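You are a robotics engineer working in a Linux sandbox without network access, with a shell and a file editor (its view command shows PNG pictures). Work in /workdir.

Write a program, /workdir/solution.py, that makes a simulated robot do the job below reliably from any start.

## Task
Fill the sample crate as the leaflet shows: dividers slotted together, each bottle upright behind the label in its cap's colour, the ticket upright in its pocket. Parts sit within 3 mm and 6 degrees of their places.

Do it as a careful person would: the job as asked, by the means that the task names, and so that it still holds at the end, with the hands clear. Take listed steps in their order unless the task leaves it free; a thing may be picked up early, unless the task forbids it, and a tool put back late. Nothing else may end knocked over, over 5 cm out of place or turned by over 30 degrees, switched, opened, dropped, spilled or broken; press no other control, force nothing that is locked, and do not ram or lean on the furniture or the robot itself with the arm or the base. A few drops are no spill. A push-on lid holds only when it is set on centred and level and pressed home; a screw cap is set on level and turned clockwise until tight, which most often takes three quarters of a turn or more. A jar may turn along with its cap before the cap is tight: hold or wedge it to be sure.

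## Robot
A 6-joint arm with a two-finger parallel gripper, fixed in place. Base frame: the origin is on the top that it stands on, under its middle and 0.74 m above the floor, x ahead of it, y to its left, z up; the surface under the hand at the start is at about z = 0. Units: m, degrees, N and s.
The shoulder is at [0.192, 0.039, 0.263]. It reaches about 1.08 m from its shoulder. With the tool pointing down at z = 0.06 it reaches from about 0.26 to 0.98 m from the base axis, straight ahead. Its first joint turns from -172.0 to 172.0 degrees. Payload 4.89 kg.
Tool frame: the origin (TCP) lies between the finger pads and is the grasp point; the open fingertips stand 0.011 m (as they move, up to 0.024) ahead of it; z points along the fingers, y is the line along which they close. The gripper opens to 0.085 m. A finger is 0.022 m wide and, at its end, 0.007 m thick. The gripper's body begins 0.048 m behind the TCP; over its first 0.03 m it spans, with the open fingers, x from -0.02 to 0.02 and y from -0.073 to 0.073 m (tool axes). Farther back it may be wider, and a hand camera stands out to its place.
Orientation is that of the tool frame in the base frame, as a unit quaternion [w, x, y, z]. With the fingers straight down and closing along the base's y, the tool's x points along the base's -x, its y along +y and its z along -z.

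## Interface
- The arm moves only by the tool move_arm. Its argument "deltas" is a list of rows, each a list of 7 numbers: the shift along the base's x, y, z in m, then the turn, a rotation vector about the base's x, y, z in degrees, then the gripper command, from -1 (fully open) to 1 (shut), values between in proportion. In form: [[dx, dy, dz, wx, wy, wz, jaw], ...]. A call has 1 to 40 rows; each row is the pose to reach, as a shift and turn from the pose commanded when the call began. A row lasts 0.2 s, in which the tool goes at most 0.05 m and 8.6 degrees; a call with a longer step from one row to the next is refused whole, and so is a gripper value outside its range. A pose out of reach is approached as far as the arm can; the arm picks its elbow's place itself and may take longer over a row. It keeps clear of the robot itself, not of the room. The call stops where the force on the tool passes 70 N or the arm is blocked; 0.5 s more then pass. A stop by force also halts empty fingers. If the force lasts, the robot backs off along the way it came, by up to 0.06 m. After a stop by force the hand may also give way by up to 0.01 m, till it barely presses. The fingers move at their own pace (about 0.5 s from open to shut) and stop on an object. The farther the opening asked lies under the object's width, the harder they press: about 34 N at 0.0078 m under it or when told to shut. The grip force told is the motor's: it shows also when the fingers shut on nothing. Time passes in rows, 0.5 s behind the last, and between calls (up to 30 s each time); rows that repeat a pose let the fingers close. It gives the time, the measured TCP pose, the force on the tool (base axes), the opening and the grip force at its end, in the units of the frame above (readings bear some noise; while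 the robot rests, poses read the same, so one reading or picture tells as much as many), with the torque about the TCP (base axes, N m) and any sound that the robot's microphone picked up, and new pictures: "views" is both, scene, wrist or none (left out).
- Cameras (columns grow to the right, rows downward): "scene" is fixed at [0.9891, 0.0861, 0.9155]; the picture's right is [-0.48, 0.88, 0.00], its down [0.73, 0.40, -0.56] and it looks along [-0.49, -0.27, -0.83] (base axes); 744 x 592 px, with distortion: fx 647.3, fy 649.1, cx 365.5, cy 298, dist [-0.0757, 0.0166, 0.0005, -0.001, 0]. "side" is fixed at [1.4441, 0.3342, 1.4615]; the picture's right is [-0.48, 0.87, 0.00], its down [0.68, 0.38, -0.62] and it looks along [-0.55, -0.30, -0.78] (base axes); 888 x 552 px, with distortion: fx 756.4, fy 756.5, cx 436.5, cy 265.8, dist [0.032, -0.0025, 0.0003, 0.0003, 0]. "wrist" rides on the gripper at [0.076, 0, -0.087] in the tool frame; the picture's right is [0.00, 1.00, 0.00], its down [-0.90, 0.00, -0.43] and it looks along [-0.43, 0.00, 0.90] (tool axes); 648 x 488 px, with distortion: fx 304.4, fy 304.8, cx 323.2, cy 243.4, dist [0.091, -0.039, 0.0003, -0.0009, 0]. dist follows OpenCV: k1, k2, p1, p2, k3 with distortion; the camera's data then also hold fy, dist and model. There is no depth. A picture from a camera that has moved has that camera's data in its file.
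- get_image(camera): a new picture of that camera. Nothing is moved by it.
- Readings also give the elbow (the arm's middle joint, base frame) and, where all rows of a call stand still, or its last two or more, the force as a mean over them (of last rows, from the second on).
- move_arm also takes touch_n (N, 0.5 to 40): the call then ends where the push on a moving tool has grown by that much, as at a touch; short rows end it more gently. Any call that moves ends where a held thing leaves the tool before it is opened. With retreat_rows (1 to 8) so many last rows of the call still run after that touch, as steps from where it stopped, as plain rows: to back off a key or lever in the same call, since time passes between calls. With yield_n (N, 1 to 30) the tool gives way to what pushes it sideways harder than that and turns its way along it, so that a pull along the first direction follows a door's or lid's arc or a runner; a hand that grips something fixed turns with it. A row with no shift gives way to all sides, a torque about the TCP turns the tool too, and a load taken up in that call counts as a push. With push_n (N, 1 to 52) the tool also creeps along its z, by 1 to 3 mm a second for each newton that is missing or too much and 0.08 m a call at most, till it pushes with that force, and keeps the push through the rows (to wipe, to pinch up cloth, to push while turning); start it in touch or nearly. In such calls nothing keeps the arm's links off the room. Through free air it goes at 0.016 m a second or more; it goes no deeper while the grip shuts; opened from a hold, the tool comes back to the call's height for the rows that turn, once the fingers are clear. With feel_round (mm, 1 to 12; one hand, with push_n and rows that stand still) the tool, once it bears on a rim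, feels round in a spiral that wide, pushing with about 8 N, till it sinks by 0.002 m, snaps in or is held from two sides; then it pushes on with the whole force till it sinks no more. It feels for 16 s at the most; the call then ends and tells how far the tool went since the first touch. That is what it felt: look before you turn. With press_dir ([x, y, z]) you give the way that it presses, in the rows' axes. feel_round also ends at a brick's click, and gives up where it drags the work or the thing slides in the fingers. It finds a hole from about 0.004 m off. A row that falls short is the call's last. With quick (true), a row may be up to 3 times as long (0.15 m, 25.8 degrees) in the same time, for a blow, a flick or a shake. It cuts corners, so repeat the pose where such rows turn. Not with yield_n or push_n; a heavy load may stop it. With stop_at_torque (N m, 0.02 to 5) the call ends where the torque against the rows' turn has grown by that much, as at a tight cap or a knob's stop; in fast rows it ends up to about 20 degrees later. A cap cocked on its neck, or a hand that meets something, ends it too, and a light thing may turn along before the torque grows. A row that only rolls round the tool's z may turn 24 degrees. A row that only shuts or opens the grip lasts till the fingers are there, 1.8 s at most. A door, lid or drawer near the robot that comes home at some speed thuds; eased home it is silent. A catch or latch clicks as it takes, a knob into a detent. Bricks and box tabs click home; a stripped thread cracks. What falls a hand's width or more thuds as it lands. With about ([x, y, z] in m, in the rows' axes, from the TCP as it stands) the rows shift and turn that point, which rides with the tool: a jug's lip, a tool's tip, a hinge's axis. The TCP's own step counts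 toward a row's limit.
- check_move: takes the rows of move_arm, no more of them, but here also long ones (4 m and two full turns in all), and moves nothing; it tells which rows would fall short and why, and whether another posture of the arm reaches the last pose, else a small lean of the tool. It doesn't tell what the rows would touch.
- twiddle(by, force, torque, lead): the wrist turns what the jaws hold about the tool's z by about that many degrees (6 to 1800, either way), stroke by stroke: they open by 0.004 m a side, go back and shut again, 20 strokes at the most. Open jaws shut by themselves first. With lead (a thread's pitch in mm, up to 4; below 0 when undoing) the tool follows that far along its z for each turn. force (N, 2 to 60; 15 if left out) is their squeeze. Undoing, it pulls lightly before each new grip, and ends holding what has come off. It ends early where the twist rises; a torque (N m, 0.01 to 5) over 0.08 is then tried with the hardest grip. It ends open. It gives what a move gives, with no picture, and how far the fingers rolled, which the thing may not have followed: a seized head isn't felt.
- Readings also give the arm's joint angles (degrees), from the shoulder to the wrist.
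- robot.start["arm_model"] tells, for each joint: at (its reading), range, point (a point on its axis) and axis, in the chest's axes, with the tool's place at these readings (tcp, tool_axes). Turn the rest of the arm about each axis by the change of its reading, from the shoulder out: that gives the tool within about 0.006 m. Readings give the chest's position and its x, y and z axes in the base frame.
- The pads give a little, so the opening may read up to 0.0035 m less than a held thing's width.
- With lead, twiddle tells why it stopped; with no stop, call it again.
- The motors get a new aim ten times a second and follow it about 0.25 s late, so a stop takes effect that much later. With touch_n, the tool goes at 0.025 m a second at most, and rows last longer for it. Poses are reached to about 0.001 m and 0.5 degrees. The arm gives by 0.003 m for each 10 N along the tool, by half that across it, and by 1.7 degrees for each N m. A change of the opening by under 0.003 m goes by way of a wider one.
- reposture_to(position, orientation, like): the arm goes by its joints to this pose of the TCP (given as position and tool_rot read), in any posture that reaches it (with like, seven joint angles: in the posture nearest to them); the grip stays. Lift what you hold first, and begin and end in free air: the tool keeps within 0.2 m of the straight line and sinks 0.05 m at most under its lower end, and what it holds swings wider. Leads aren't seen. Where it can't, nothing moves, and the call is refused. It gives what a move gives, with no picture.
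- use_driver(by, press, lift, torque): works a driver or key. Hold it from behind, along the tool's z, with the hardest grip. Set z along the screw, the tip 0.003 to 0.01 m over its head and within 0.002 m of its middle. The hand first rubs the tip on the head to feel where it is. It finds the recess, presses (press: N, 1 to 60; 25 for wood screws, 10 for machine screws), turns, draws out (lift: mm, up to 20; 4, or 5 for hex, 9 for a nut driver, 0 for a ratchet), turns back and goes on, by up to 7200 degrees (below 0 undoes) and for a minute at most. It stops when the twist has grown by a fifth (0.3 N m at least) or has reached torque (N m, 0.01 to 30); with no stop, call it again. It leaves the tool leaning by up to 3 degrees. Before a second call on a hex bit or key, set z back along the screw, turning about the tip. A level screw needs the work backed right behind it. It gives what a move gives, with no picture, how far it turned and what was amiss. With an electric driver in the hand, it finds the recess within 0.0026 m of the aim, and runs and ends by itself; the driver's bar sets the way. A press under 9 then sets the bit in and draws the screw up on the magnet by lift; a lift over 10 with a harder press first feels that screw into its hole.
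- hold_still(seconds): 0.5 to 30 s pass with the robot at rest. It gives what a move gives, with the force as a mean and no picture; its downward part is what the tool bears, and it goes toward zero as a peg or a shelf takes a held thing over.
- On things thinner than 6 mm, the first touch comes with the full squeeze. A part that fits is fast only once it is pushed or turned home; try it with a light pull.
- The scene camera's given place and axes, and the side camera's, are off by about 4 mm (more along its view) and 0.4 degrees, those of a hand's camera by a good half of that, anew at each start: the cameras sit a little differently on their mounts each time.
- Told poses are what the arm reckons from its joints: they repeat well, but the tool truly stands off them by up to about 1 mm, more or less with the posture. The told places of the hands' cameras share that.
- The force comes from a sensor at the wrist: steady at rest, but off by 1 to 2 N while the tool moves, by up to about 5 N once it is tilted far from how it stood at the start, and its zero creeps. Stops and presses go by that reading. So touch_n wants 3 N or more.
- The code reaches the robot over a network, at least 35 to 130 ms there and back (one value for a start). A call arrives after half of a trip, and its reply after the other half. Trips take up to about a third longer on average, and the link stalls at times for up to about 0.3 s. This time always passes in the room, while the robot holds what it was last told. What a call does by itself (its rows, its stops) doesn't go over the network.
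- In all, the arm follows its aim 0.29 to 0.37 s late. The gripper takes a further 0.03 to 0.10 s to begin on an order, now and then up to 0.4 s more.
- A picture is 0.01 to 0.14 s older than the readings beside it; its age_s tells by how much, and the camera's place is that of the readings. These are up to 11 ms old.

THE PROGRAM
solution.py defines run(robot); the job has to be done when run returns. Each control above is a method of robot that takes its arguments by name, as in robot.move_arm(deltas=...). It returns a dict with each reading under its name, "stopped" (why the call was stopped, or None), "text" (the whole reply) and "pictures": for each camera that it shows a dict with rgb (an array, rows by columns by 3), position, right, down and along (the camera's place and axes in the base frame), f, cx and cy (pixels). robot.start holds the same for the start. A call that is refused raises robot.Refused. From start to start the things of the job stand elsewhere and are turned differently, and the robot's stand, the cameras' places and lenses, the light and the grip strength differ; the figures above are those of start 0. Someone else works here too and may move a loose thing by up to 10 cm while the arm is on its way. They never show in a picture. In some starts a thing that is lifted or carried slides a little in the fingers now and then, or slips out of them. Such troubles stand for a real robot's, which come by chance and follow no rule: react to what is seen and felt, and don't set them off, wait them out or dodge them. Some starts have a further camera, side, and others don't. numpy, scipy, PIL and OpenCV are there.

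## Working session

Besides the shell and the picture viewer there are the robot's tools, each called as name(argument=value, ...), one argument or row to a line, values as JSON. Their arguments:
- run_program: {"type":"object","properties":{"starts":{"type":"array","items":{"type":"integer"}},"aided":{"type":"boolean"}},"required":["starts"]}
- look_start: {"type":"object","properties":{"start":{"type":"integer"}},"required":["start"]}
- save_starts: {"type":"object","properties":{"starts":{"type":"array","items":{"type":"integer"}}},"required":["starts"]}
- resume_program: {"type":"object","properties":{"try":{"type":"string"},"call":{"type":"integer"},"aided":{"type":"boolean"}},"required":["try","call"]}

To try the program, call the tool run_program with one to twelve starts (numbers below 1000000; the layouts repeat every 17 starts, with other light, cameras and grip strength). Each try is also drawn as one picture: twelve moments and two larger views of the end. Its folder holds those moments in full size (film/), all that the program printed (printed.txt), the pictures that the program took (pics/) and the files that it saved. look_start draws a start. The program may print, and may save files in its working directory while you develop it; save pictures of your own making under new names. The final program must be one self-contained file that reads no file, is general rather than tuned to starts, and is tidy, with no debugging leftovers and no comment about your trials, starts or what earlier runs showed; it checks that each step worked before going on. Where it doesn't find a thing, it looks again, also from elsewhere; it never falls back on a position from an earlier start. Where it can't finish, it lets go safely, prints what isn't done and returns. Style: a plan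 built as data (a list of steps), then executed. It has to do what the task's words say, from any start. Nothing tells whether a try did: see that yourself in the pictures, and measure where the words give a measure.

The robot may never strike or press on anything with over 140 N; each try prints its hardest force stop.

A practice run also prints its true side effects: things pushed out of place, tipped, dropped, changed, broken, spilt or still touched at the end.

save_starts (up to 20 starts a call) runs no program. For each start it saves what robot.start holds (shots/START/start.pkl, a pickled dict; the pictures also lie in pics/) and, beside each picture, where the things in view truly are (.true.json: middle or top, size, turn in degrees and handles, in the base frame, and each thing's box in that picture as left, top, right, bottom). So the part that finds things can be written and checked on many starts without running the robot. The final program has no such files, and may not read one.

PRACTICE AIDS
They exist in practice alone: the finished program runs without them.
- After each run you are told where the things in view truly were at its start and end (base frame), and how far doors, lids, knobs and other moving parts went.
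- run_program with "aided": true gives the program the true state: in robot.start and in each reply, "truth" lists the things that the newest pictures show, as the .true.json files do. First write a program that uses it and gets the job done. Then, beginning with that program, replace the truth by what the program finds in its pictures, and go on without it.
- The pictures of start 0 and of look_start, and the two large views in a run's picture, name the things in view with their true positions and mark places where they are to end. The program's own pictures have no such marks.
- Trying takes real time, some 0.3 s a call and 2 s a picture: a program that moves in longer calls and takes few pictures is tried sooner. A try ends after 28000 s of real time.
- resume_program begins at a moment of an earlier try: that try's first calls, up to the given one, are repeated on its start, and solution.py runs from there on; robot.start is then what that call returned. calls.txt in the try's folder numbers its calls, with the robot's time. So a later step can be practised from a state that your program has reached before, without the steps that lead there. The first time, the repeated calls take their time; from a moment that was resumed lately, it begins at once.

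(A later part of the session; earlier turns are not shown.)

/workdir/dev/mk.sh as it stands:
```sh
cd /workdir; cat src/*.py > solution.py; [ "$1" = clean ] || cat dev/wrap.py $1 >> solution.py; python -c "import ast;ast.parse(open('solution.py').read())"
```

```bash
cd /workdir && rm -rf dev/src_v5 && cp -r src dev/src_v5 && sh dev/mk.sh clean && python dev/lint.py | grep -v 'unused local'; (cd /tmp/sm && python -c "exec(open('/workdir/solution.py').read())" && echo ok); grep -nE "open\(|truth|pickle|sleep|print\(" solution.py; md5sum solution.py; cat dev/ends.py; tail -2 dev/ends.txt
```

```text
UNDEF top colour
long lines [] 1308
ok
1274:                print(f"{part.name}: {trouble}")
1305:        print(f"Stopped because {trouble}. Not done: {', '.join(to_do)}.")
29b737ae793f942c7d4b54e78e3456ba  solution.py
from lib import *
names=['long','short','long','short','ticket']+['white']*3+['blue']*3+['red']*3
plan=make_plan(dict(white=-.057,blue=0,red=.057))
for l in open('dev/ends.txt'):
    a,b=l.split('|'); s,x,y,yaw=map(float,a.split()); P=np.array(b.split(),float).reshape(-1,2)/1000
    C=Pose((x/1000,y/1000,0),turn(Z,yaw)).moved(-.0035); w={}
    for st in plan:
        e=min(norm(p-C(st.place.p)[:2]) for n,p in zip(names,P) if n in st.part.name); k=st.part.name.split()[-1]
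        w[k]=max(w.get(k,0),round(float(e)*1000,1))
    print(int(s),w)
109 546 -275 180 | 549 -301 521 -275 549 -248 577 -275 459 -276 606 -275 607 -328 606 -222 549 -223 548 -275 549 -329 492 -328 492 -275 493 -220
110 585 -197 -45 | 601 -176 603 -215 563 -213 562 -174 646 -259 543 -155 582 -116 505 -192 545 -232 621 -158 584 -195 661 -197 623 -235 584 -274
```

run_program(
  starts=[300,301,302,303,304,305,306,307,308],
)

```text
start 300: the program ran to its end; ended at 462 s after 295 calls; force stops 0; side effects: none; picture: runs/035_start300/film.png
truly, at the start (base frame, m): long divider middle [0.86, -0.325, 0.036], turned -180.0 degrees; short divider middle [0.86, -0.245, 0.036], turned -180.0 degrees; long divider middle [0.86, -0.365, 0.036], turned -180.0 degrees; short divider middle [0.86, -0.285, 0.037], turned 180.0 degrees; lot ticket middle [0.86, -0.206, 0.04], turned -180.0 degrees; white-capped bottle middle [0.325, -0.274, 0.044], turned -20.0 degrees; white-capped bottle middle [0.512, -0.132, 0.044], turned 170.0 degrees; white-capped bottle middle [0.273, -0.459, 0.044], turned 109.0 degrees; blue-capped bottle middle [0.279, -0.102, 0.044], turned -73.0 degrees; blue-capped bottle middle [0.4, -0.35, 0.044], turned 60.0 degrees; blue-capped bottle middle [0.364, -0.183, 0.044], turned -104.0 degrees; red-capped bottle middle [0.407, -0.264, 0.044], turned -37.0 degrees; red-capped bottle middle [0.31, -0.385, 0.044], turned 90.0 degrees; red-capped bottle middle [0.253, -0.204, 0.044], turned -9.0 degrees
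truly, at the end (base frame, m): long divider middle [0.6, -0.301, 0.036], turned -180.0 degrees; short divider middle [0.571, -0.274, 0.036], turned 90.0 degrees; long divider middle [0.6, -0.248, 0.036], turned -180.0 degrees; short divider middle [0.628, -0.274, 0.036], turned 90.0 degrees; lot ticket middle [0.509, -0.274, 0.053], turned 90.0 degrees; white-capped bottle middle [0.658, -0.275, 0.049], turned 56.0 degrees; white-capped bottle middle [0.658, -0.327, 0.049], turned -158.0 degrees; white-capped bottle middle [0.658, -0.222, 0.049], turned -142.0 degrees; blue-capped bottle middle [0.601, -0.221, 0.049], turned -86.0 degrees; blue-capped bottle middle [0.6, -0.327, 0.049], turned -46.0 degrees; blue-capped bottle middle [0.601, -0.274, 0.049], turned -41.0 degrees; red-capped bottle middle [0.544, -0.328, 0.049], turned 26.0 degrees; red-capped bottle middle [0.543, -0.275, 0.049], turned 167.0 degrees; red-capped bottle middle [0.543, -0.222, 0.049], turned 69.0 degrees; sample crate middle [0.596, -0.274, 0.028], turned -180.0 degrees; leaflet middle [0.57, -0.51, 0.133], turned 176.0 degrees

start 301: the program ran to its end; ended at 491 s after 303 calls; force stops 0; side effects: none; picture: runs/035_start301/film.png
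truly, at the start (base frame, m): long divider middle [0.325, -0.29, 0.036], turned -90.0 degrees; short divider middle [0.245, -0.29, 0.036], turned -90.0 degrees; long divider middle [0.365, -0.29, 0.036], turned -90.0 degrees; short divider middle [0.285, -0.29, 0.037], turned -90.0 degrees; lot ticket middle [0.206, -0.29, 0.04], turned -90.0 degrees; white-capped bottle middle [0.274, -0.825, 0.044], turned 70.0 degrees; white-capped bottle middle [0.129, -0.704, 0.044], turned -69.0 degrees; white-capped bottle middle [0.439, -0.857, 0.044], turned -138.0 degrees; blue-capped bottle middle [0.166, -0.941, 0.044], turned -32.0 degrees; blue-capped bottle middle [0.436, -0.725, 0.044], turned 173.0 degrees; blue-capped bottle middle [0.103, -0.83, 0.044], turned -45.0 degrees; red-capped bottle middle [0.213, -0.7, 0.044], turned 4.0 degrees; red-capped bottle middle [0.295, -0.744, 0.044], turned 176.0 degrees; red-capped bottle middle [0.31, -0.913, 0.044], turned 85.0 degrees; leaflet middle [0.529, -0.44, 0.133], turned -94.0 degrees; sample crate middle [0.275, -0.553, 0.028], turned -90.0 degrees
truly, at the end (base frame, m): long divider middle [0.301, -0.55, 0.036], turned -90.0 degrees; short divider middle [0.275, -0.578, 0.036], turned 0.0 degrees; long divider middle [0.248, -0.549, 0.036], turned -90.0 degrees; short divider middle [0.274, -0.521, 0.036], turned 0.0 degrees; lot ticket middle [0.275, -0.638, 0.053], turned 0.0 degrees; white-capped bottle middle [0.275, -0.492, 0.049], turned 23.0 degrees; white-capped bottle middle [0.328, -0.492, 0.049], turned -101.0 degrees; white-capped bottle middle [0.222, -0.493, 0.049], turned -161.0 degrees; blue-capped bottle middle [0.222, -0.549, 0.049], turned -19.0 degrees; blue-capped bottle middle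 [0.328, -0.55, 0.049], turned 111.0 degrees; blue-capped bottle middle [0.274, -0.549, 0.049], turned -77.0 degrees; red-capped bottle middle [0.327, -0.607, 0.049], turned -13.0 degrees; red-capped bottle middle [0.274, -0.607, 0.049], turned 129.0 degrees; red-capped bottle middle [0.222, -0.606, 0.049], turned 85.0 degrees; sample crate middle [0.274, -0.552, 0.028], turned -90.0 degrees; leaflet middle [0.529, -0.44, 0.133], turned -94.0 degrees

start 302: the program ran to its end; ended at 470 s after 290 calls; force stops 0; side effects: none; picture: runs/035_start302/film.png
truly, at the start (base frame, m): long divider middle [0.325, -0.29, 0.036], turned -90.0 degrees; short divider middle [0.245, -0.29, 0.036], turned -90.0 degrees; long divider middle [0.365, -0.29, 0.036], turned -90.0 degrees; short divider middle [0.285, -0.29, 0.037], turned -90.0 degrees; lot ticket middle [0.206, -0.29, 0.04], turned -90.0 degrees; white-capped bottle middle [0.277, -0.826, 0.044], turned 69.0 degrees; white-capped bottle middle [0.148, -0.727, 0.044], turned 27.0 degrees; white-capped bottle middle [0.393, -0.94, 0.044], turned -149.0 degrees; blue-capped bottle middle [0.113, -0.838, 0.044], turned 24.0 degrees; blue-capped bottle middle [0.362, -0.745, 0.044], turned 153.0 degrees; blue-capped bottle middle [0.058, -0.721, 0.044], turned -80.0 degrees; red-capped bottle middle [0.282, -0.715, 0.044], turned 8.0 degrees; red-capped bottle middle [0.354, -0.837, 0.044], turned -162.0 degrees; red-capped bottle middle [0.216, -0.949, 0.044], turned 81.0 degrees; sample crate middle [0.275, -0.553, 0.028], turned -90.0 degrees
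truly, at the end (base frame, m): long divider middle [0.301, -0.55, 0.036], turned -90.0 degrees; short divider middle [0.274, -0.578, 0.036], turned 0.0 degrees; long divider middle [0.248, -0.549, 0.036], turned -90.0 degrees; short divider middle [0.275, -0.521, 0.036], turned 0.0 degrees; lot ticket middle [0.274, -0.638, 0.053], turned -1.0 degrees; white-capped bottle middle [0.274, -0.493, 0.049], turned 22.0 degrees; white-capped bottle middle [0.328, -0.493, 0.049], turned -5.0 degrees; white-capped bottle middle [0.221, -0.493, 0.049], turned -122.0 degrees; blue-capped bottle middle [0.222, -0.549, 0.049], turned -8.0 degrees; blue-capped bottle middle [0.327, -0.55, 0.049], turned 106.0 degrees; blue-capped bottle middle [0.274, -0.55, 0.049], turned -110.0 degrees; red-capped bottle middle [0.327, -0.606, 0.049], turned -39.0 degrees; red-capped bottle middle [0.273, -0.605, 0.049], turned 150.0 degrees; red-capped bottle middle [0.221, -0.606, 0.049], turned 109.0 degrees; sample crate middle [0.274, -0.553, 0.028], turned -90.0 degrees; leaflet middle [0.521, -0.596, 0.133], turned -93.0 degrees

start 303: the program ran to its end; ended at 457 s after 275 calls; force stops 0; side effects: none; picture: runs/035_start303/film.png
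truly, at the start (base frame, m): long divider middle [0.86, -0.325, 0.036], turned 180.0 degrees; short divider middle [0.86, -0.245, 0.036], turned 180.0 degrees; long divider middle [0.86, -0.365, 0.036], turned 180.0 degrees; short divider middle [0.86, -0.285, 0.037], turned 180.0 degrees; lot ticket middle [0.86, -0.206, 0.04], turned 180.0 degrees; white-capped bottle middle [0.325, -0.274, 0.044], turned -20.0 degrees; white-capped bottle middle [0.445, -0.093, 0.044], turned 180.0 degrees; white-capped bottle middle [0.243, -0.408, 0.044], turned 166.0 degrees; blue-capped bottle middle [0.239, -0.185, 0.044], turned -135.0 degrees; blue-capped bottle middle [0.422, -0.39, 0.044], turned 46.0 degrees; blue-capped bottle middle [0.379, -0.193, 0.044], turned -123.0 degrees; red-capped bottle middle [0.417, -0.29, 0.044], turned -64.0 degrees; red-capped bottle middle [0.339, -0.395, 0.044], turned 94.0 degrees; red-capped bottle middle [0.214, -0.295, 0.044], turned -5.0 degrees
truly, at the end (base frame, m): long divider middle [0.599, -0.302, 0.036], turned -180.0 degrees; short divider middle [0.571, -0.275, 0.036], turned 90.0 degrees; long divider middle [0.599, -0.249, 0.036], turned -180.0 degrees; short divider middle [0.628, -0.275, 0.036], turned 90.0 degrees; lot ticket middle [0.509, -0.275, 0.053], turned 90.0 degrees; white-capped bottle middle [0.657, -0.276, 0.049], turned 57.0 degrees; white-capped bottle middle [0.657, -0.328, 0.049], turned -139.0 degrees; white-capped bottle middle [0.657, -0.223, 0.049], turned -103.0 degrees; blue-capped bottle middle [0.6, -0.223, 0.049], turned -104.0 degrees; blue-capped bottle middle [0.598, -0.328, 0.049], turned 108.0 degrees; blue-capped bottle middle [0.6, -0.276, 0.049], turned -61.0 degrees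; red-capped bottle middle [0.542, -0.329, 0.049], turned -2.0 degrees; red-capped bottle middle [0.543, -0.275, 0.049], turned 164.0 degrees; red-capped bottle middle [0.543, -0.222, 0.049], turned 87.0 degrees; sample crate middle [0.596, -0.275, 0.028], turned -180.0 degrees; leaflet middle [0.678, -0.553, 0.133], turned 178.0 degrees

start 304: the program ran to its end; ended at 471 s after 279 calls; force stops 0; side effects: none; picture: runs/035_start304/film.png
truly, at the start (base frame, m): long divider middle [0.86, -0.275, 0.036], turned -180.0 degrees; short divider middle [0.86, -0.195, 0.036], turned -180.0 degrees; long divider middle [0.86, -0.315, 0.036], turned -180.0 degrees; short divider middle [0.86, -0.235, 0.037], turned 180.0 degrees; lot ticket middle [0.86, -0.156, 0.04], turned -180.0 degrees; white-capped bottle middle [0.325, -0.224, 0.044], turned -20.0 degrees; white-capped bottle middle [0.48, -0.044, 0.044], turned -150.0 degrees; white-capped bottle middle [0.225, -0.388, 0.044], turned 120.0 degrees; blue-capped bottle middle [0.341, -0.053, 0.044], turned -94.0 degrees; blue-capped bottle middle [0.449, -0.317, 0.044], turned 63.0 degrees; blue-capped bottle middle [0.305, -0.141, 0.044], turned -157.0 degrees; red-capped bottle middle [0.392, -0.133, 0.044], turned -24.0 degrees; red-capped bottle middle [0.339, -0.329, 0.044], turned 88.0 degrees; red-capped bottle middle [0.201, -0.288, 0.044], turned 60.0 degrees; leaflet middle [0.492, -0.492, 0.133], turned -176.0 degrees; sample crate middle [0.597, -0.225, 0.028], turned -180.0 degrees
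truly, at the end (base frame, m): long divider middle [0.6, -0.251, 0.036], turned 180.0 degrees; short divider middle [0.571, -0.224, 0.036], turned 90.0 degrees; long divider middle [0.6, -0.197, 0.036], turned -180.0 degrees; short divider middle [0.628, -0.224, 0.036], turned 90.0 degrees; lot ticket middle [0.51, -0.224, 0.053], turned 90.0 degrees; white-capped bottle middle [0.658, -0.225, 0.049], turned 57.0 degrees; white-capped bottle middle [0.657, -0.277, 0.049], turned -117.0 degrees; white-capped bottle middle [0.657, -0.172, 0.049], turned -148.0 degrees; blue-capped bottle middle [0.6, -0.172, 0.049], turned -47.0 degrees; blue-capped bottle middle [0.6, -0.277, 0.049], turned 125.0 degrees; blue-capped bottle middle [0.6, -0.224, 0.049], turned 144.0 degrees; red-capped bottle middle [0.543, -0.278, 0.049], turned 23.0 degrees; red-capped bottle middle [0.543, -0.225, 0.049], turned 165.0 degrees; red-capped bottle middle [0.543, -0.172, 0.049], turned 152.0 degrees; sample crate middle [0.596, -0.224, 0.028], turned 180.0 degrees; leaflet middle [0.492, -0.492, 0.133], turned -176.0 degrees

start 305: the program ran to its end; ended at 464 s after 287 calls; force stops 0; side effects: none; picture: runs/035_start305/film.png
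truly, at the start (base frame, m): long divider middle [0.435, 0.025, 0.036], turned -45.0 degrees; short divider middle [0.378, -0.032, 0.036], turned -45.0 degrees; long divider middle [0.463, 0.053, 0.036], turned -45.0 degrees; short divider middle [0.406, -0.004, 0.037], turned -45.0 degrees; lot ticket middle [0.351, -0.059, 0.04], turned -45.0 degrees; white-capped bottle middle [0.777, -0.39, 0.044], turned 115.0 degrees; white-capped bottle middle [0.556, -0.421, 0.044], turned -53.0 degrees; white-capped bottle middle [0.952, -0.325, 0.044], turned -96.0 degrees; blue-capped bottle middle [0.716, -0.572, 0.044], turned 28.0 degrees; blue-capped bottle middle [0.773, -0.265, 0.044], turned -145.0 degrees; blue-capped bottle middle [0.683, -0.462, 0.044], turned 1.0 degrees; red-capped bottle middle [0.697, -0.327, 0.044], turned 53.0 degrees; red-capped bottle middle [0.823, -0.331, 0.044], turned -142.0 degrees; red-capped bottle middle [0.886, -0.389, 0.044], turned 151.0 degrees; leaflet middle [0.725, 0.034, 0.133], turned -41.0 degrees; sample crate middle [0.586, -0.197, 0.028], turned -45.0 degrees
truly, at the end (base frame, m): long divider middle [0.601, -0.176, 0.036], turned -45.0 degrees; short divider middle [0.603, -0.215, 0.036], turned 45.0 degrees; long divider middle [0.564, -0.213, 0.036], turned -45.0 degrees; short divider middle [0.563, -0.174, 0.036], turned 45.0 degrees; lot ticket middle [0.645, -0.259, 0.053], turned 44.0 degrees; white-capped bottle middle [0.542, -0.154, 0.049], turned 61.0 degrees; white-capped bottle middle [0.58, -0.117, 0.049], turned -85.0 degrees; white-capped bottle middle [0.504, -0.192, 0.049], turned -99.0 degrees; blue-capped bottle middle [0.546, -0.233, 0.049], turned -4.0 degrees; blue-capped bottle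 middle [0.621, -0.157, 0.049], turned 168.0 degrees; blue-capped bottle middle [0.583, -0.195, 0.049], turned -31.0 degrees; red-capped bottle middle [0.66, -0.197, 0.049], turned 6.0 degrees; red-capped bottle middle [0.624, -0.236, 0.049], turned 169.0 degrees; red-capped bottle middle [0.585, -0.273, 0.049], turned 150.0 degrees; sample crate middle [0.585, -0.197, 0.028], turned -45.0 degrees; leaflet middle [0.725, 0.034, 0.133], turned -41.0 degrees

start 306: the program ran to its end; ended at 453 s after 294 calls; force stops 0; side effects: none; picture: runs/035_start306/film.png
truly, at the start (base frame, m): long divider middle [0.81, -0.325, 0.036], turned -180.0 degrees; short divider middle [0.81, -0.245, 0.036], turned -180.0 degrees; long divider middle [0.81, -0.365, 0.036], turned -180.0 degrees; short divider middle [0.81, -0.285, 0.037], turned 180.0 degrees; lot ticket middle [0.81, -0.206, 0.04], turned -180.0 degrees; white-capped bottle middle [0.275, -0.274, 0.044], turned -20.0 degrees; white-capped bottle middle [0.473, -0.077, 0.044], turned 149.0 degrees; white-capped bottle middle [0.224, -0.451, 0.044], turned 104.0 degrees; blue-capped bottle middle [0.335, -0.107, 0.044], turned -100.0 degrees; blue-capped bottle middle [0.392, -0.364, 0.044], turned 64.0 degrees; blue-capped bottle middle [0.26, -0.186, 0.044], turned -129.0 degrees; red-capped bottle middle [0.374, -0.243, 0.044], turned -88.0 degrees; red-capped bottle middle [0.317, -0.403, 0.044], turned 88.0 degrees; red-capped bottle middle [0.175, -0.255, 0.044], turned -7.0 degrees; sample crate middle [0.547, -0.275, 0.028], turned -180.0 degrees
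truly, at the end (base frame, m): long divider middle [0.549, -0.302, 0.036], turned 180.0 degrees; short divider middle [0.521, -0.275, 0.036], turned 90.0 degrees; long divider middle [0.549, -0.248, 0.036], turned 180.0 degrees; short divider middle [0.577, -0.275, 0.036], turned 90.0 degrees; lot ticket middle [0.46, -0.275, 0.053], turned 90.0 degrees; white-capped bottle middle [0.606, -0.274, 0.049], turned 57.0 degrees; white-capped bottle middle [0.606, -0.329, 0.049], turned -179.0 degrees; white-capped bottle middle [0.606, -0.222, 0.049], turned -164.0 degrees; blue-capped bottle middle [0.549, -0.275, 0.049], turned -53.0 degrees; blue-capped bottle middle [0.549, -0.328, 0.049], turned 126.0 degrees; blue-capped bottle middle [0.549, -0.222, 0.049], turned 25.0 degrees; red-capped bottle middle [0.491, -0.328, 0.049], turned -27.0 degrees; red-capped bottle middle [0.49, -0.275, 0.049], turned 165.0 degrees; red-capped bottle middle [0.491, -0.222, 0.049], turned 70.0 degrees; sample crate middle [0.546, -0.275, 0.028], turned -180.0 degrees; leaflet middle [0.615, -0.546, 0.133], turned -178.0 degrees

start 307: the program ran to its end; ended at 464 s after 288 calls; force stops 0; side effects: none; picture: runs/035_start307/film.png
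truly, at the start (base frame, m): long divider middle [0.325, -0.29, 0.036], turned -90.0 degrees; short divider middle [0.245, -0.29, 0.036], turned -90.0 degrees; long divider middle [0.365, -0.29, 0.036], turned -90.0 degrees; short divider middle [0.285, -0.29, 0.037], turned -90.0 degrees; lot ticket middle [0.206, -0.29, 0.04], turned -90.0 degrees; white-capped bottle middle [0.274, -0.825, 0.044], turned 70.0 degrees; white-capped bottle middle [0.167, -0.739, 0.044], turned -73.0 degrees; white-capped bottle middle [0.406, -0.924, 0.044], turned -142.0 degrees; blue-capped bottle middle [0.076, -0.797, 0.044], turned -6.0 degrees; blue-capped bottle middle [0.353, -0.726, 0.044], turned 148.0 degrees; blue-capped bottle middle [0.154, -0.845, 0.044], turned -57.0 degrees; red-capped bottle middle [0.25, -0.721, 0.044], turned 43.0 degrees; red-capped bottle middle [0.351, -0.815, 0.044], turned -167.0 degrees; red-capped bottle middle [0.26, -0.915, 0.044], turned 125.0 degrees; sample crate middle [0.275, -0.553, 0.028], turned -90.0 degrees
truly, at the end (base frame, m): long divider middle [0.301, -0.55, 0.036], turned -90.0 degrees; short divider middle [0.274, -0.521, 0.036], turned 0.0 degrees; long divider middle [0.248, -0.55, 0.036], turned -90.0 degrees; short divider middle [0.274, -0.578, 0.036], turned 0.0 degrees; lot ticket middle [0.275, -0.64, 0.053], turned 0.0 degrees; white-capped bottle middle [0.275, -0.493, 0.049], turned 20.0 degrees; white-capped bottle middle [0.327, -0.493, 0.049], turned -106.0 degrees; white-capped bottle middle [0.222, -0.492, 0.049], turned -144.0 degrees; blue-capped bottle middle [0.274, -0.55, 0.049], turned -38.0 degrees; blue-capped bottle middle [0.328, -0.55, 0.049], turned 101.0 degrees; blue-capped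 bottle middle [0.222, -0.55, 0.049], turned -89.0 degrees; red-capped bottle middle [0.328, -0.607, 0.049], turned -4.0 degrees; red-capped bottle middle [0.274, -0.606, 0.049], turned 146.0 degrees; red-capped bottle middle [0.221, -0.607, 0.049], turned 123.0 degrees; sample crate middle [0.274, -0.553, 0.028], turned -90.0 degrees; leaflet middle [0.505, -0.64, 0.133], turned -88.0 degrees

start 308: the program ran to its end; ended at 474 s after 275 calls; force stops 0; side effects: none; picture: runs/035_start308/film.png
truly, at the start (base frame, m): long divider middle [0.86, -0.275, 0.036], turned -180.0 degrees; short divider middle [0.86, -0.195, 0.036], turned -180.0 degrees; long divider middle [0.86, -0.315, 0.036], turned -180.0 degrees; short divider middle [0.86, -0.235, 0.037], turned 180.0 degrees; lot ticket middle [0.86, -0.156, 0.04], turned -180.0 degrees; white-capped bottle middle [0.326, -0.222, 0.044], turned -18.0 degrees; white-capped bottle middle [0.493, -0.039, 0.044], turned -176.0 degrees; white-capped bottle middle [0.33, -0.434, 0.044], turned 134.0 degrees; blue-capped bottle middle [0.238, -0.154, 0.044], turned -92.0 degrees; blue-capped bottle middle [0.41, -0.3, 0.044], turned 67.0 degrees; blue-capped bottle middle [0.419, -0.111, 0.044], turned -174.0 degrees; red-capped bottle middle [0.419, -0.22, 0.044], turned -49.0 degrees; red-capped bottle middle [0.284, -0.317, 0.044], turned 108.0 degrees; red-capped bottle middle [0.243, -0.226, 0.044], turned 18.0 degrees; sample crate middle [0.597, -0.225, 0.028], turned -180.0 degrees; leaflet middle [0.615, -0.473, 0.133], turned -176.0 degrees
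truly, at the end (base frame, m): long divider middle [0.599, -0.251, 0.036], turned 180.0 degrees; short divider middle [0.57, -0.224, 0.036], turned 90.0 degrees; long divider middle [0.599, -0.198, 0.036], turned -180.0 degrees; short divider middle [0.627, -0.224, 0.036], turned 90.0 degrees; lot ticket middle [0.508, -0.226, 0.053], turned 90.0 degrees; white-capped bottle middle [0.656, -0.225, 0.049], turned 56.0 degrees; white-capped bottle middle [0.656, -0.278, 0.049], turned -144.0 degrees; white-capped bottle middle [0.655, -0.171, 0.049], turned -106.0 degrees; blue-capped bottle middle [0.599, -0.172, 0.049], turned -16.0 degrees; blue-capped bottle middle [0.598, -0.278, 0.049], turned 129.0 degrees; blue-capped bottle middle [0.598, -0.225, 0.049], turned -126.0 degrees; red-capped bottle middle [0.542, -0.278, 0.049], turned 13.0 degrees; red-capped bottle middle [0.542, -0.224, 0.049], turned -160.0 degrees; red-capped bottle middle [0.542, -0.171, 0.049], turned 65.0 degrees; sample crate middle [0.596, -0.224, 0.028], turned -180.0 degrees; leaflet middle [0.615, -0.473, 0.133], turned -176.0 degrees
```

```bash
cd /workdir && mv dev/ends.txt dev/ends_old.txt && cat > dev/ends.txt <<'E'
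300 596 -274 180 | 600 -301 571 -274 600 -248 628 -274 509 -274 658 -275 658 -327 658 -222 601 -221 600 -327 601 -274 544 -328 543 -275 543 -222
301 274 -552 -90 | 301 -550 275 -578 248 -549 274 -521 275 -638 275 -492 328 -492 222 -493 222 -549 328 -550 274 -549 327 -607 274 -607 222 -606
302 274 -553 -90 | 301 -550 274 -578 248 -549 275 -521 274 -638 274 -493 328 -493 221 -493 222 -549 327 -550 274 -550 327 -606 273 -605 221 -606
303 596 -275 180 | 599 -302 571 -275 599 -249 628 -275 509 -275 657 -276 657 -328 657 -223 600 -223 598 -328 600 -276 542 -329 543 -275 543 -222
304 596 -224 180 | 600 -251 571 -224 600 -197 628 -224 510 -224 658 -225 657 -277 657 -172 600 -172 600 -277 600 -224 543 -278 543 -225 543 -172
305 585 -197 -45 | 601 -176 603 -215 564 -213 563 -174 645 -259 542 -154 580 -117 504 -192 546 -233 621 -157 583 -195 660 -197 624 -236 585 -273
306 546 -275 180 | 549 -302 521 -275 549 -248 577 -275 460 -275 606 -274 606 -329 606 -222 549 -275 549 -328 549 -222 491 -328 490 -275 491 -222
307 274 -553 -90 | 301 -550 274 -521 248 -550 274 -578 275 -640 275 -493 327 -493 222 -492 274 -550 328 -550 222 -550 328 -607 274 -606 221 -607
308 596 -224 180 | 599 -251 570 -224 599 -198 627 -224 508 -226 656 -225 656 -278 655 -171 599 -172 598 -278 598 -225 542 -278 542 -224 542 -171
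E
python dev/ends.py
```

```text
300 {'divider': 0.7, 'bottle': 1.8, 'ticket': 0.2}
301 {'divider': 1.6, 'bottle': 1.8, 'ticket': 1.3}
302 {'divider': 1.0, 'bottle': 1.8, 'ticket': 1.8}
303 {'divider': 0.7, 'bottle': 1.5, 'ticket': 0.2}
304 {'divider': 0.7, 'bottle': 1.8, 'ticket': 0.8}
305 {'divider': 0.7, 'bottle': 1.7, 'ticket': 1.5}
306 {'divider': 1.0, 'bottle': 2.5, 'ticket': 0.8}
307 {'divider': 0.7, 'bottle': 1.1, 'ticket': 1.0}
308 {'divider': 1.0, 'bottle': 1.8, 'ticket': 2.3}
```

run_program(
  starts=[309,310,311,312,313,314,315,316],
)

```text
start 309: the program ran to its end; ended at 467 s after 296 calls; force stops 0; side effects: none; picture: runs/036_start309/film.png
truly, at the start (base frame, m): long divider middle [0.802, 0.414, 0.036], turned -135.0 degrees; short divider middle [0.746, 0.471, 0.036], turned -135.0 degrees; long divider middle [0.83, 0.386, 0.036], turned -135.0 degrees; short divider middle [0.774, 0.442, 0.037], turned -135.0 degrees; lot ticket middle [0.718, 0.498, 0.04], turned -135.0 degrees; white-capped bottle middle [0.388, 0.072, 0.044], turned 25.0 degrees; white-capped bottle middle [0.351, 0.314, 0.044], turned -145.0 degrees; white-capped bottle middle [0.421, -0.086, 0.044], turned -38.0 degrees; blue-capped bottle middle [0.261, 0.161, 0.044], turned -49.0 degrees; blue-capped bottle middle [0.502, 0.062, 0.044], turned 79.0 degrees; blue-capped bottle middle [0.4, 0.21, 0.044], turned -56.0 degrees; red-capped bottle middle [0.463, 0.168, 0.044], turned -17.0 degrees; red-capped bottle middle [0.528, -0.034, 0.044], turned 177.0 degrees; red-capped bottle middle [0.326, 0.006, 0.044], turned 48.0 degrees; sample crate middle [0.581, 0.263, 0.028], turned -135.0 degrees; leaflet middle [0.832, 0.161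, 0.133], turned -136.0 degrees
truly, at the end (base frame, m): long divider middle [0.601, 0.247, 0.036], turned -135.0 degrees; short divider middle [0.562, 0.246, 0.036], turned 135.0 degrees; long divider middle [0.563, 0.285, 0.036], turned -135.0 degrees; short divider middle [0.603, 0.286, 0.036], turned 135.0 degrees; lot ticket middle [0.518, 0.202, 0.053], turned 135.0 degrees; white-capped bottle middle [0.586, 0.344, 0.049], turned 102.0 degrees; white-capped bottle middle [0.662, 0.269, 0.049], turned -113.0 degrees; white-capped bottle middle [0.624, 0.307, 0.049], turned 8.0 degrees; blue-capped bottle middle [0.546, 0.304, 0.049], turned -62.0 degrees; blue-capped bottle middle [0.583, 0.266, 0.049], turned 141.0 degrees; blue-capped bottle middle [0.62, 0.229, 0.049], turned -10.0 degrees; red-capped bottle middle [0.578, 0.189, 0.049], turned -1.0 degrees; red-capped bottle middle [0.543, 0.226, 0.049], turned -106.0 degrees; red-capped bottle middle [0.504, 0.264, 0.049], turned 95.0 degrees; sample crate middle [0.58, 0.263, 0.028], turned -135.0 degrees; leaflet middle [0.832, 0.161, 0.133], turned -136.0 degrees

start 310: the program ran to its end; ended at 440 s after 276 calls; force stops 0; side effects: none; picture: runs/036_start310/film.png
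truly, at the start (base frame, m): long divider middle [0.86, -0.275, 0.036], turned -180.0 degrees; short divider middle [0.86, -0.195, 0.036], turned -180.0 degrees; long divider middle [0.86, -0.315, 0.036], turned -180.0 degrees; short divider middle [0.86, -0.235, 0.037], turned 180.0 degrees; lot ticket middle [0.86, -0.156, 0.04], turned -180.0 degrees; white-capped bottle middle [0.325, -0.232, 0.044], turned -9.0 degrees; white-capped bottle middle [0.457, -0.109, 0.044], turned -47.0 degrees; white-capped bottle middle [0.307, -0.408, 0.044], turned 113.0 degrees; blue-capped bottle middle [0.368, -0.029, 0.044], turned -113.0 degrees; blue-capped bottle middle [0.403, -0.311, 0.044], turned -28.0 degrees; blue-capped bottle middle [0.324, -0.124, 0.044], turned -120.0 degrees; red-capped bottle middle [0.415, -0.224, 0.044], turned -66.0 degrees; red-capped bottle middle [0.294, -0.315, 0.044], turned 81.0 degrees; red-capped bottle middle [0.201, -0.169, 0.044], turned -2.0 degrees; sample crate middle [0.597, -0.225, 0.028], turned -180.0 degrees
truly, at the end (base frame, m): long divider middle [0.6, -0.251, 0.036], turned 180.0 degrees; short divider middle [0.572, -0.224, 0.036], turned 90.0 degrees; long divider middle [0.6, -0.198, 0.036], turned 180.0 degrees; short divider middle [0.628, -0.225, 0.036], turned 90.0 degrees; lot ticket middle [0.511, -0.224, 0.053], turned 90.0 degrees; white-capped bottle middle [0.658, -0.225, 0.049], turned 72.0 degrees; white-capped bottle middle [0.658, -0.278, 0.049], turned 0.0 degrees; white-capped bottle middle [0.656, -0.173, 0.049], turned -125.0 degrees; blue-capped bottle middle [0.6, -0.171, 0.049], turned -67.0 degrees; blue-capped bottle middle [0.601, -0.276, 0.049], turned 35.0 degrees; blue-capped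 bottle middle [0.6, -0.224, 0.049], turned -58.0 degrees; red-capped bottle middle [0.543, -0.278, 0.049], turned -3.0 degrees; red-capped bottle middle [0.542, -0.225, 0.049], turned 159.0 degrees; red-capped bottle middle [0.543, -0.171, 0.049], turned 149.0 degrees; sample crate middle [0.596, -0.224, 0.028], turned 180.0 degrees; leaflet middle [0.602, -0.487, 0.133], turned 177.0 degrees

start 311: the program ran to its end; ended at 482 s after 289 calls; force stops 0; side effects: none; picture: runs/036_start311/film.png
truly, at the start (base frame, m): long divider middle [0.86, -0.275, 0.036], turned 180.0 degrees; short divider middle [0.86, -0.195, 0.036], turned 180.0 degrees; long divider middle [0.86, -0.315, 0.036], turned 180.0 degrees; short divider middle [0.86, -0.235, 0.037], turned 180.0 degrees; lot ticket middle [0.86, -0.156, 0.04], turned 180.0 degrees; white-capped bottle middle [0.325, -0.224, 0.044], turned -20.0 degrees; white-capped bottle middle [0.51, -0.013, 0.044], turned 145.0 degrees; white-capped bottle middle [0.225, -0.389, 0.044], turned 120.0 degrees; blue-capped bottle middle [0.322, -0.034, 0.044], turned -81.0 degrees; blue-capped bottle middle [0.434, -0.301, 0.044], turned 62.0 degrees; blue-capped bottle middle [0.411, -0.096, 0.044], turned -129.0 degrees; red-capped bottle middle [0.412, -0.181, 0.044], turned -67.0 degrees; red-capped bottle middle [0.271, -0.311, 0.044], turned 80.0 degrees; red-capped bottle middle [0.308, -0.118, 0.044], turned 34.0 degrees; sample crate middle [0.597, -0.225, 0.028], turned 180.0 degrees; leaflet middle [0.515, -0.48, 0.133], turned 174.0 degrees
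truly, at the end (base frame, m): long divider middle [0.6, -0.251, 0.036], turned 180.0 degrees; short divider middle [0.571, -0.225, 0.036], turned 90.0 degrees; long divider middle [0.6, -0.198, 0.036], turned 180.0 degrees; short divider middle [0.628, -0.225, 0.036], turned 90.0 degrees; lot ticket middle [0.509, -0.224, 0.053], turned 90.0 degrees; white-capped bottle middle [0.658, -0.226, 0.049], turned 57.0 degrees; white-capped bottle middle [0.657, -0.278, 0.049], turned 177.0 degrees; white-capped bottle middle [0.658, -0.173, 0.049], turned -133.0 degrees; blue-capped bottle middle [0.6, -0.171, 0.049], turned -79.0 degrees; blue-capped bottle middle [0.601, -0.278, 0.049], turned 125.0 degrees; blue-capped bottle middle [0.6, -0.224, 0.049], turned -82.0 degrees; red-capped bottle middle [0.542, -0.278, 0.049], turned -4.0 degrees; red-capped bottle middle [0.542, -0.172, 0.049], turned 172.0 degrees; red-capped bottle middle [0.543, -0.224, 0.049], turned 80.0 degrees; sample crate middle [0.596, -0.224, 0.028], turned 180.0 degrees; leaflet middle [0.515, -0.48, 0.133], turned 174.0 degrees

start 312: the program ran to its end; ended at 555 s after 628 calls; force stops 0; side effects: none; picture: runs/036_start312/film.png
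truly, at the start (base frame, m): long divider middle [0.81, -0.325, 0.036], turned -180.0 degrees; short divider middle [0.81, -0.245, 0.036], turned -180.0 degrees; long divider middle [0.81, -0.365, 0.036], turned -180.0 degrees; short divider middle [0.81, -0.285, 0.037], turned 180.0 degrees; lot ticket middle [0.81, -0.206, 0.04], turned -180.0 degrees; white-capped bottle middle [0.275, -0.274, 0.044], turned -20.0 degrees; white-capped bottle middle [0.376, -0.198, 0.044], turned 177.0 degrees; white-capped bottle middle [0.158, -0.422, 0.044], turned -94.0 degrees; blue-capped bottle middle [0.196, -0.17, 0.044], turned -106.0 degrees; blue-capped bottle middle [0.404, -0.348, 0.044], turned 86.0 degrees; blue-capped bottle middle [0.288, -0.145, 0.044], turned -131.0 degrees; red-capped bottle middle [0.37, -0.274, 0.044], turned -43.0 degrees; red-capped bottle middle [0.289, -0.356, 0.044], turned 76.0 degrees; red-capped bottle middle [0.189, -0.331, 0.044], turned -178.0 degrees; leaflet middle [0.549, -0.528, 0.133], turned 174.0 degrees
truly, at the end (base frame, m): long divider middle [0.549, -0.301, 0.036], turned 180.0 degrees; short divider middle [0.521, -0.275, 0.036], turned 90.0 degrees; long divider middle [0.549, -0.248, 0.036], turned -180.0 degrees; short divider middle [0.577, -0.275, 0.036], turned 90.0 degrees; lot ticket middle [0.459, -0.276, 0.053], turned 90.0 degrees; white-capped bottle middle [0.607, -0.275, 0.049], turned -123.0 degrees; white-capped bottle middle [0.606, -0.329, 0.049], turned -121.0 degrees; white-capped bottle middle [0.606, -0.221, 0.049], turned -33.0 degrees; blue-capped bottle middle [0.55, -0.223, 0.049], turned -119.0 degrees; blue-capped bottle middle [0.549, -0.328, 0.049], turned 178.0 degrees; blue-capped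 bottle middle [0.549, -0.275, 0.049], turned -86.0 degrees; red-capped bottle middle [0.492, -0.327, 0.049], turned 19.0 degrees; red-capped bottle middle [0.491, -0.276, 0.049], turned 148.0 degrees; red-capped bottle middle [0.491, -0.222, 0.049], turned -88.0 degrees; sample crate middle [0.546, -0.274, 0.028], turned -180.0 degrees; leaflet middle [0.549, -0.528, 0.133], turned 174.0 degrees
white-capped bottle: the hand cannot get at a bottle
white-capped bottle: the hand cannot get at a bottle
blue-capped bottle: it is not in the fingers

start 313: the program ran to its end; ended at 519 s after 320 calls; force stops 0; side effects: none; picture: runs/036_start313/film.png
truly, at the start (base frame, m): long divider middle [0.81, -0.325, 0.036], turned 180.0 degrees; short divider middle [0.81, -0.245, 0.036], turned 180.0 degrees; long divider middle [0.81, -0.365, 0.036], turned 180.0 degrees; short divider middle [0.81, -0.285, 0.037], turned 180.0 degrees; lot ticket middle [0.81, -0.206, 0.04], turned 180.0 degrees; white-capped bottle middle [0.275, -0.274, 0.044], turned -20.0 degrees; white-capped bottle middle [0.48, -0.084, 0.044], turned 178.0 degrees; white-capped bottle middle [0.268, -0.447, 0.044], turned 152.0 degrees; blue-capped bottle middle [0.269, -0.106, 0.044], turned -120.0 degrees; blue-capped bottle middle [0.349, -0.355, 0.044], turned -87.0 degrees; blue-capped bottle middle [0.385, -0.178, 0.044], turned -102.0 degrees; red-capped bottle middle [0.357, -0.253, 0.044], turned -68.0 degrees; red-capped bottle middle [0.25, -0.368, 0.044], turned 95.0 degrees; red-capped bottle middle [0.208, -0.194, 0.044], turned 13.0 degrees
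truly, at the end (base frame, m): long divider middle [0.549, -0.302, 0.036], turned 180.0 degrees; short divider middle [0.521, -0.275, 0.036], turned 89.0 degrees; long divider middle [0.549, -0.249, 0.036], turned 180.0 degrees; short divider middle [0.578, -0.276, 0.036], turned 90.0 degrees; lot ticket middle [0.46, -0.275, 0.053], turned 89.0 degrees; white-capped bottle middle [0.606, -0.276, 0.049], turned 56.0 degrees; white-capped bottle middle [0.606, -0.33, 0.049], turned -150.0 degrees; white-capped bottle middle [0.606, -0.223, 0.049], turned -117.0 degrees; blue-capped bottle middle [0.55, -0.223, 0.049], turned -89.0 degrees; blue-capped bottle middle [0.547, -0.276, 0.049], turned -11.0 degrees; blue-capped bottle middle [0.548, -0.329, 0.049], turned -53.0 degrees; red-capped bottle middle [0.491, -0.328, 0.049], turned -7.0 degrees; red-capped bottle middle [0.49, -0.275, 0.049], turned -174.0 degrees; red-capped bottle middle [0.492, -0.222, 0.049], turned 34.0 degrees; sample crate middle [0.546, -0.275, 0.028], turned 180.0 degrees; leaflet middle [0.582, -0.524, 0.133], turned 172.0 degrees
ticket: it is not in the fingers
ticket: it is not in the fingers

start 314: the program ran to its end; ended at 461 s after 273 calls; force stops 0; side effects: none; picture: runs/036_start314/film.png
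truly, at the start (base frame, m): long divider middle [0.435, 0.025, 0.036], turned -45.0 degrees; short divider middle [0.378, -0.032, 0.036], turned -45.0 degrees; long divider middle [0.463, 0.053, 0.036], turned -45.0 degrees; short divider middle [0.406, -0.004, 0.037], turned -45.0 degrees; lot ticket middle [0.351, -0.059, 0.04], turned -45.0 degrees; white-capped bottle middle [0.777, -0.39, 0.044], turned 115.0 degrees; white-capped bottle middle [0.575, -0.406, 0.044], turned -31.0 degrees; white-capped bottle middle [0.87, -0.264, 0.044], turned -64.0 degrees; blue-capped bottle middle [0.727, -0.571, 0.044], turned 22.0 degrees; blue-capped bottle middle [0.766, -0.249, 0.044], turned -154.0 degrees; blue-capped bottle middle [0.735, -0.47, 0.044], turned -40.0 degrees; red-capped bottle middle [0.651, -0.357, 0.044], turned 63.0 degrees; red-capped bottle middle [0.837, -0.337, 0.044], turned -125.0 degrees; red-capped bottle middle [0.84, -0.442, 0.044], turned 172.0 degrees
truly, at the end (base frame, m): long divider middle [0.601, -0.176, 0.036], turned -45.0 degrees; short divider middle [0.602, -0.215, 0.036], turned 45.0 degrees; long divider middle [0.563, -0.213, 0.036], turned -45.0 degrees; short divider middle [0.562, -0.174, 0.036], turned 45.0 degrees; lot ticket middle [0.646, -0.257, 0.053], turned 45.0 degrees; white-capped bottle middle [0.542, -0.154, 0.049], turned 68.0 degrees; white-capped bottle middle [0.58, -0.116, 0.049], turned -63.0 degrees; white-capped bottle middle [0.504, -0.192, 0.049], turned -112.0 degrees; blue-capped bottle middle [0.545, -0.232, 0.049], turned -10.0 degrees; blue-capped bottle middle [0.62, -0.157, 0.049], turned 159.0 degrees; blue-capped bottle middle [0.583, -0.195, 0.049], turned -72.0 degrees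; red-capped bottle middle [0.661, -0.198, 0.049], turned 31.0 degrees; red-capped bottle middle [0.623, -0.234, 0.049], turned -172.0 degrees; red-capped bottle middle [0.585, -0.273, 0.049], turned 140.0 degrees; sample crate middle [0.584, -0.197, 0.028], turned -45.0 degrees; leaflet middle [0.715, 0.026, 0.133], turned -48.0 degrees

start 315: the program ran to its end; ended at 515 s after 317 calls; force stops 0; side effects: none; picture: runs/036_start315/film.png
truly, at the start (base frame, m): long divider middle [0.325, -0.29, 0.036], turned -90.0 degrees; short divider middle [0.245, -0.29, 0.036], turned -90.0 degrees; long divider middle [0.365, -0.29, 0.036], turned -90.0 degrees; short divider middle [0.285, -0.29, 0.037], turned -90.0 degrees; lot ticket middle [0.206, -0.29, 0.04], turned -90.0 degrees; white-capped bottle middle [0.274, -0.825, 0.044], turned 70.0 degrees; white-capped bottle middle [0.118, -0.725, 0.044], turned -61.0 degrees; white-capped bottle middle [0.446, -0.904, 0.044], turned -117.0 degrees; blue-capped bottle middle [0.147, -0.896, 0.044], turned -1.0 degrees; blue-capped bottle middle [0.362, -0.721, 0.044], turned 144.0 degrees; blue-capped bottle middle [0.176, -0.825, 0.044], turned -77.0 degrees; red-capped bottle middle [0.25, -0.714, 0.044], turned 47.0 degrees; red-capped bottle middle [0.369, -0.807, 0.044], turned -164.0 degrees; red-capped bottle middle [0.281, -0.919, 0.044], turned 114.0 degrees
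truly, at the end (base frame, m): long divider middle [0.301, -0.551, 0.036], turned -90.0 degrees; short divider middle [0.274, -0.58, 0.036], turned 0.0 degrees; long divider middle [0.247, -0.551, 0.036], turned -90.0 degrees; short divider middle [0.274, -0.523, 0.036], turned 0.0 degrees; lot ticket middle [0.274, -0.64, 0.053], turned 0.0 degrees; white-capped bottle middle [0.274, -0.495, 0.049], turned 18.0 degrees; white-capped bottle middle [0.327, -0.494, 0.049], turned -93.0 degrees; white-capped bottle middle [0.221, -0.494, 0.049], turned -110.0 degrees; blue-capped bottle middle [0.221, -0.552, 0.049], turned -20.0 degrees; blue-capped bottle middle [0.327, -0.551, 0.049], turned 97.0 degrees; blue-capped bottle middle [0.274, -0.552, 0.049], turned -110.0 degrees; red-capped bottle middle [0.328, -0.609, 0.049], turned 0.0 degrees; red-capped bottle middle [0.274, -0.609, 0.049], turned 149.0 degrees; red-capped bottle middle [0.221, -0.608, 0.049], turned 112.0 degrees; sample crate middle [0.274, -0.554, 0.028], turned -90.0 degrees; leaflet middle [0.548, -0.607, 0.133], turned -93.0 degrees

start 316: the program ran to its end; ended at 473 s after 280 calls; force stops 0; side effects: none; picture: runs/036_start316/film.png
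truly, at the start (base frame, m): long divider middle [0.86, -0.325, 0.036], turned -180.0 degrees; short divider middle [0.86, -0.245, 0.036], turned -180.0 degrees; long divider middle [0.86, -0.365, 0.036], turned -180.0 degrees; short divider middle [0.86, -0.285, 0.037], turned 180.0 degrees; lot ticket middle [0.86, -0.206, 0.04], turned -180.0 degrees; white-capped bottle middle [0.32, -0.289, 0.044], turned -8.0 degrees; white-capped bottle middle [0.437, -0.127, 0.044], turned 174.0 degrees; white-capped bottle middle [0.238, -0.413, 0.044], turned 112.0 degrees; blue-capped bottle middle [0.311, -0.091, 0.044], turned -81.0 degrees; blue-capped bottle middle [0.411, -0.363, 0.044], turned -16.0 degrees; blue-capped bottle middle [0.328, -0.199, 0.044], turned -113.0 degrees; red-capped bottle middle [0.425, -0.276, 0.044], turned -35.0 degrees; red-capped bottle middle [0.335, -0.364, 0.044], turned 66.0 degrees; red-capped bottle middle [0.206, -0.283, 0.044], turned 8.0 degrees; sample crate middle [0.597, -0.275, 0.028], turned -180.0 degrees; leaflet middle [0.562, -0.536, 0.133], turned -173.0 degrees
truly, at the end (base frame, m): long divider middle [0.599, -0.301, 0.036], turned -180.0 degrees; short divider middle [0.57, -0.274, 0.036], turned 90.0 degrees; long divider middle [0.599, -0.247, 0.036], turned 180.0 degrees; short divider middle [0.628, -0.274, 0.036], turned 90.0 degrees; lot ticket middle [0.51, -0.274, 0.053], turned 90.0 degrees; white-capped bottle middle [0.656, -0.274, 0.049], turned 69.0 degrees; white-capped bottle middle [0.657, -0.328, 0.049], turned -139.0 degrees; white-capped bottle middle [0.656, -0.221, 0.049], turned -156.0 degrees; blue-capped bottle middle [0.599, -0.222, 0.049], turned -49.0 degrees; blue-capped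 bottle middle [0.598, -0.328, 0.049], turned 61.0 degrees; blue-capped bottle middle [0.599, -0.274, 0.049], turned -51.0 degrees; red-capped bottle middle [0.542, -0.327, 0.049], turned 26.0 degrees; red-capped bottle middle [0.541, -0.274, 0.049], turned 143.0 degrees; red-capped bottle middle [0.541, -0.222, 0.049], turned 100.0 degrees; sample crate middle [0.596, -0.274, 0.028], turned -180.0 degrees; leaflet middle [0.562, -0.536, 0.133], turned -173.0 degrees
```

```bash
cd /workdir && cp solution.py dev/solution_v5_clean.py && cat >> dev/ends.txt <<'E'
309 580 263 -135 | 601 247 562 246 563 285 603 286 518 202 586 344 662 269 624 307 546 304 583 266 620 229 578 189 543 226 504 264
310 596 -224 180 | 600 -251 572 -224 600 -198 628 -225 511 -224 658 -225 658 -278 656 -173 600 -171 601 -276 600 -224 543 -278 542 -225 543 -171
311 596 -224 180 | 600 -251 571 -225 600 -198 628 -225 509 -224 658 -226 657 -278 658 -173 600 -171 601 -278 600 -224 542 -278 542 -172 543 -224
312 546 -274 180 | 549 -301 521 -275 549 -248 577 -275 459 -276 607 -275 606 -329 606 -221 550 -223 549 -328 549 -275 492 -327 491 -276 491 -222
313 546 -275 180 | 549 -302 521 -275 549 -249 578 -276 460 -275 606 -276 606 -330 606 -223 550 -223 547 -276 548 -329 491 -328 490 -275 492 -222
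314 584 -197 -45 | 601 -176 602 -215 563 -213 562 -174 646 -257 542 -154 580 -116 504 -192 545 -232 620 -157 583 -195 661 -198 623 -234 585 -273
315 274 -554 -90 | 301 -551 274 -580 247 -551 274 -523 274 -640 274 -495 327 -494 221 -494 221 -552 327 -551 274 -552 328 -609 274 -609 221 -608
316 596 -274 180 | 599 -301 570 -274 599 -247 628 -274 510 -274 656 -274 657 -328 656 -221 599 -222 598 -328 599 -274 542 -327 541 -274 541 -222
E
python dev/ends.py | tail -8; head -3 runs/036_start312/calls.txt | cut -c1-200; awk '{print $1,$2,$3,$4,$5}' runs/036_start312/calls.txt | awk '{k=$3" "$4" "$5; if (k ~ /check_move/) {c++} else {if (c>3) print "  ..", c, "check_moves before", $0; c=0}}' | head -20
```

```text
309 {'divider': 1.1, 'bottle': 2.1, 'ticket': 0.7}
310 {'divider': 1.0, 'bottle': 2.1, 'ticket': 1.8}
311 {'divider': 1.0, 'bottle': 2.5, 'ticket': 0.2}
312 {'divider': 1.4, 'bottle': 2.5, 'ticket': 2.0}
313 {'divider': 1.0, 'bottle': 2.7, 'ticket': 0.8}
314 {'divider': 0.8, 'bottle': 1.8, 'ticket': 1.5}
315 {'divider': 1.0, 'bottle': 1.8, 'ticket': 0.8}
316 {'divider': 1.0, 'bottle': 1.8, 'ticket': 0.8}
1 0.1 s get_image
2 10.2 s move_arm
3 10.3 s get_image
  .. 148 check_moves before 297 269.2 s get_image 
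  .. 147 check_moves before 451 293.9 s move_arm 
  .. 4 check_moves before 534 408.4 s move_arm 
```

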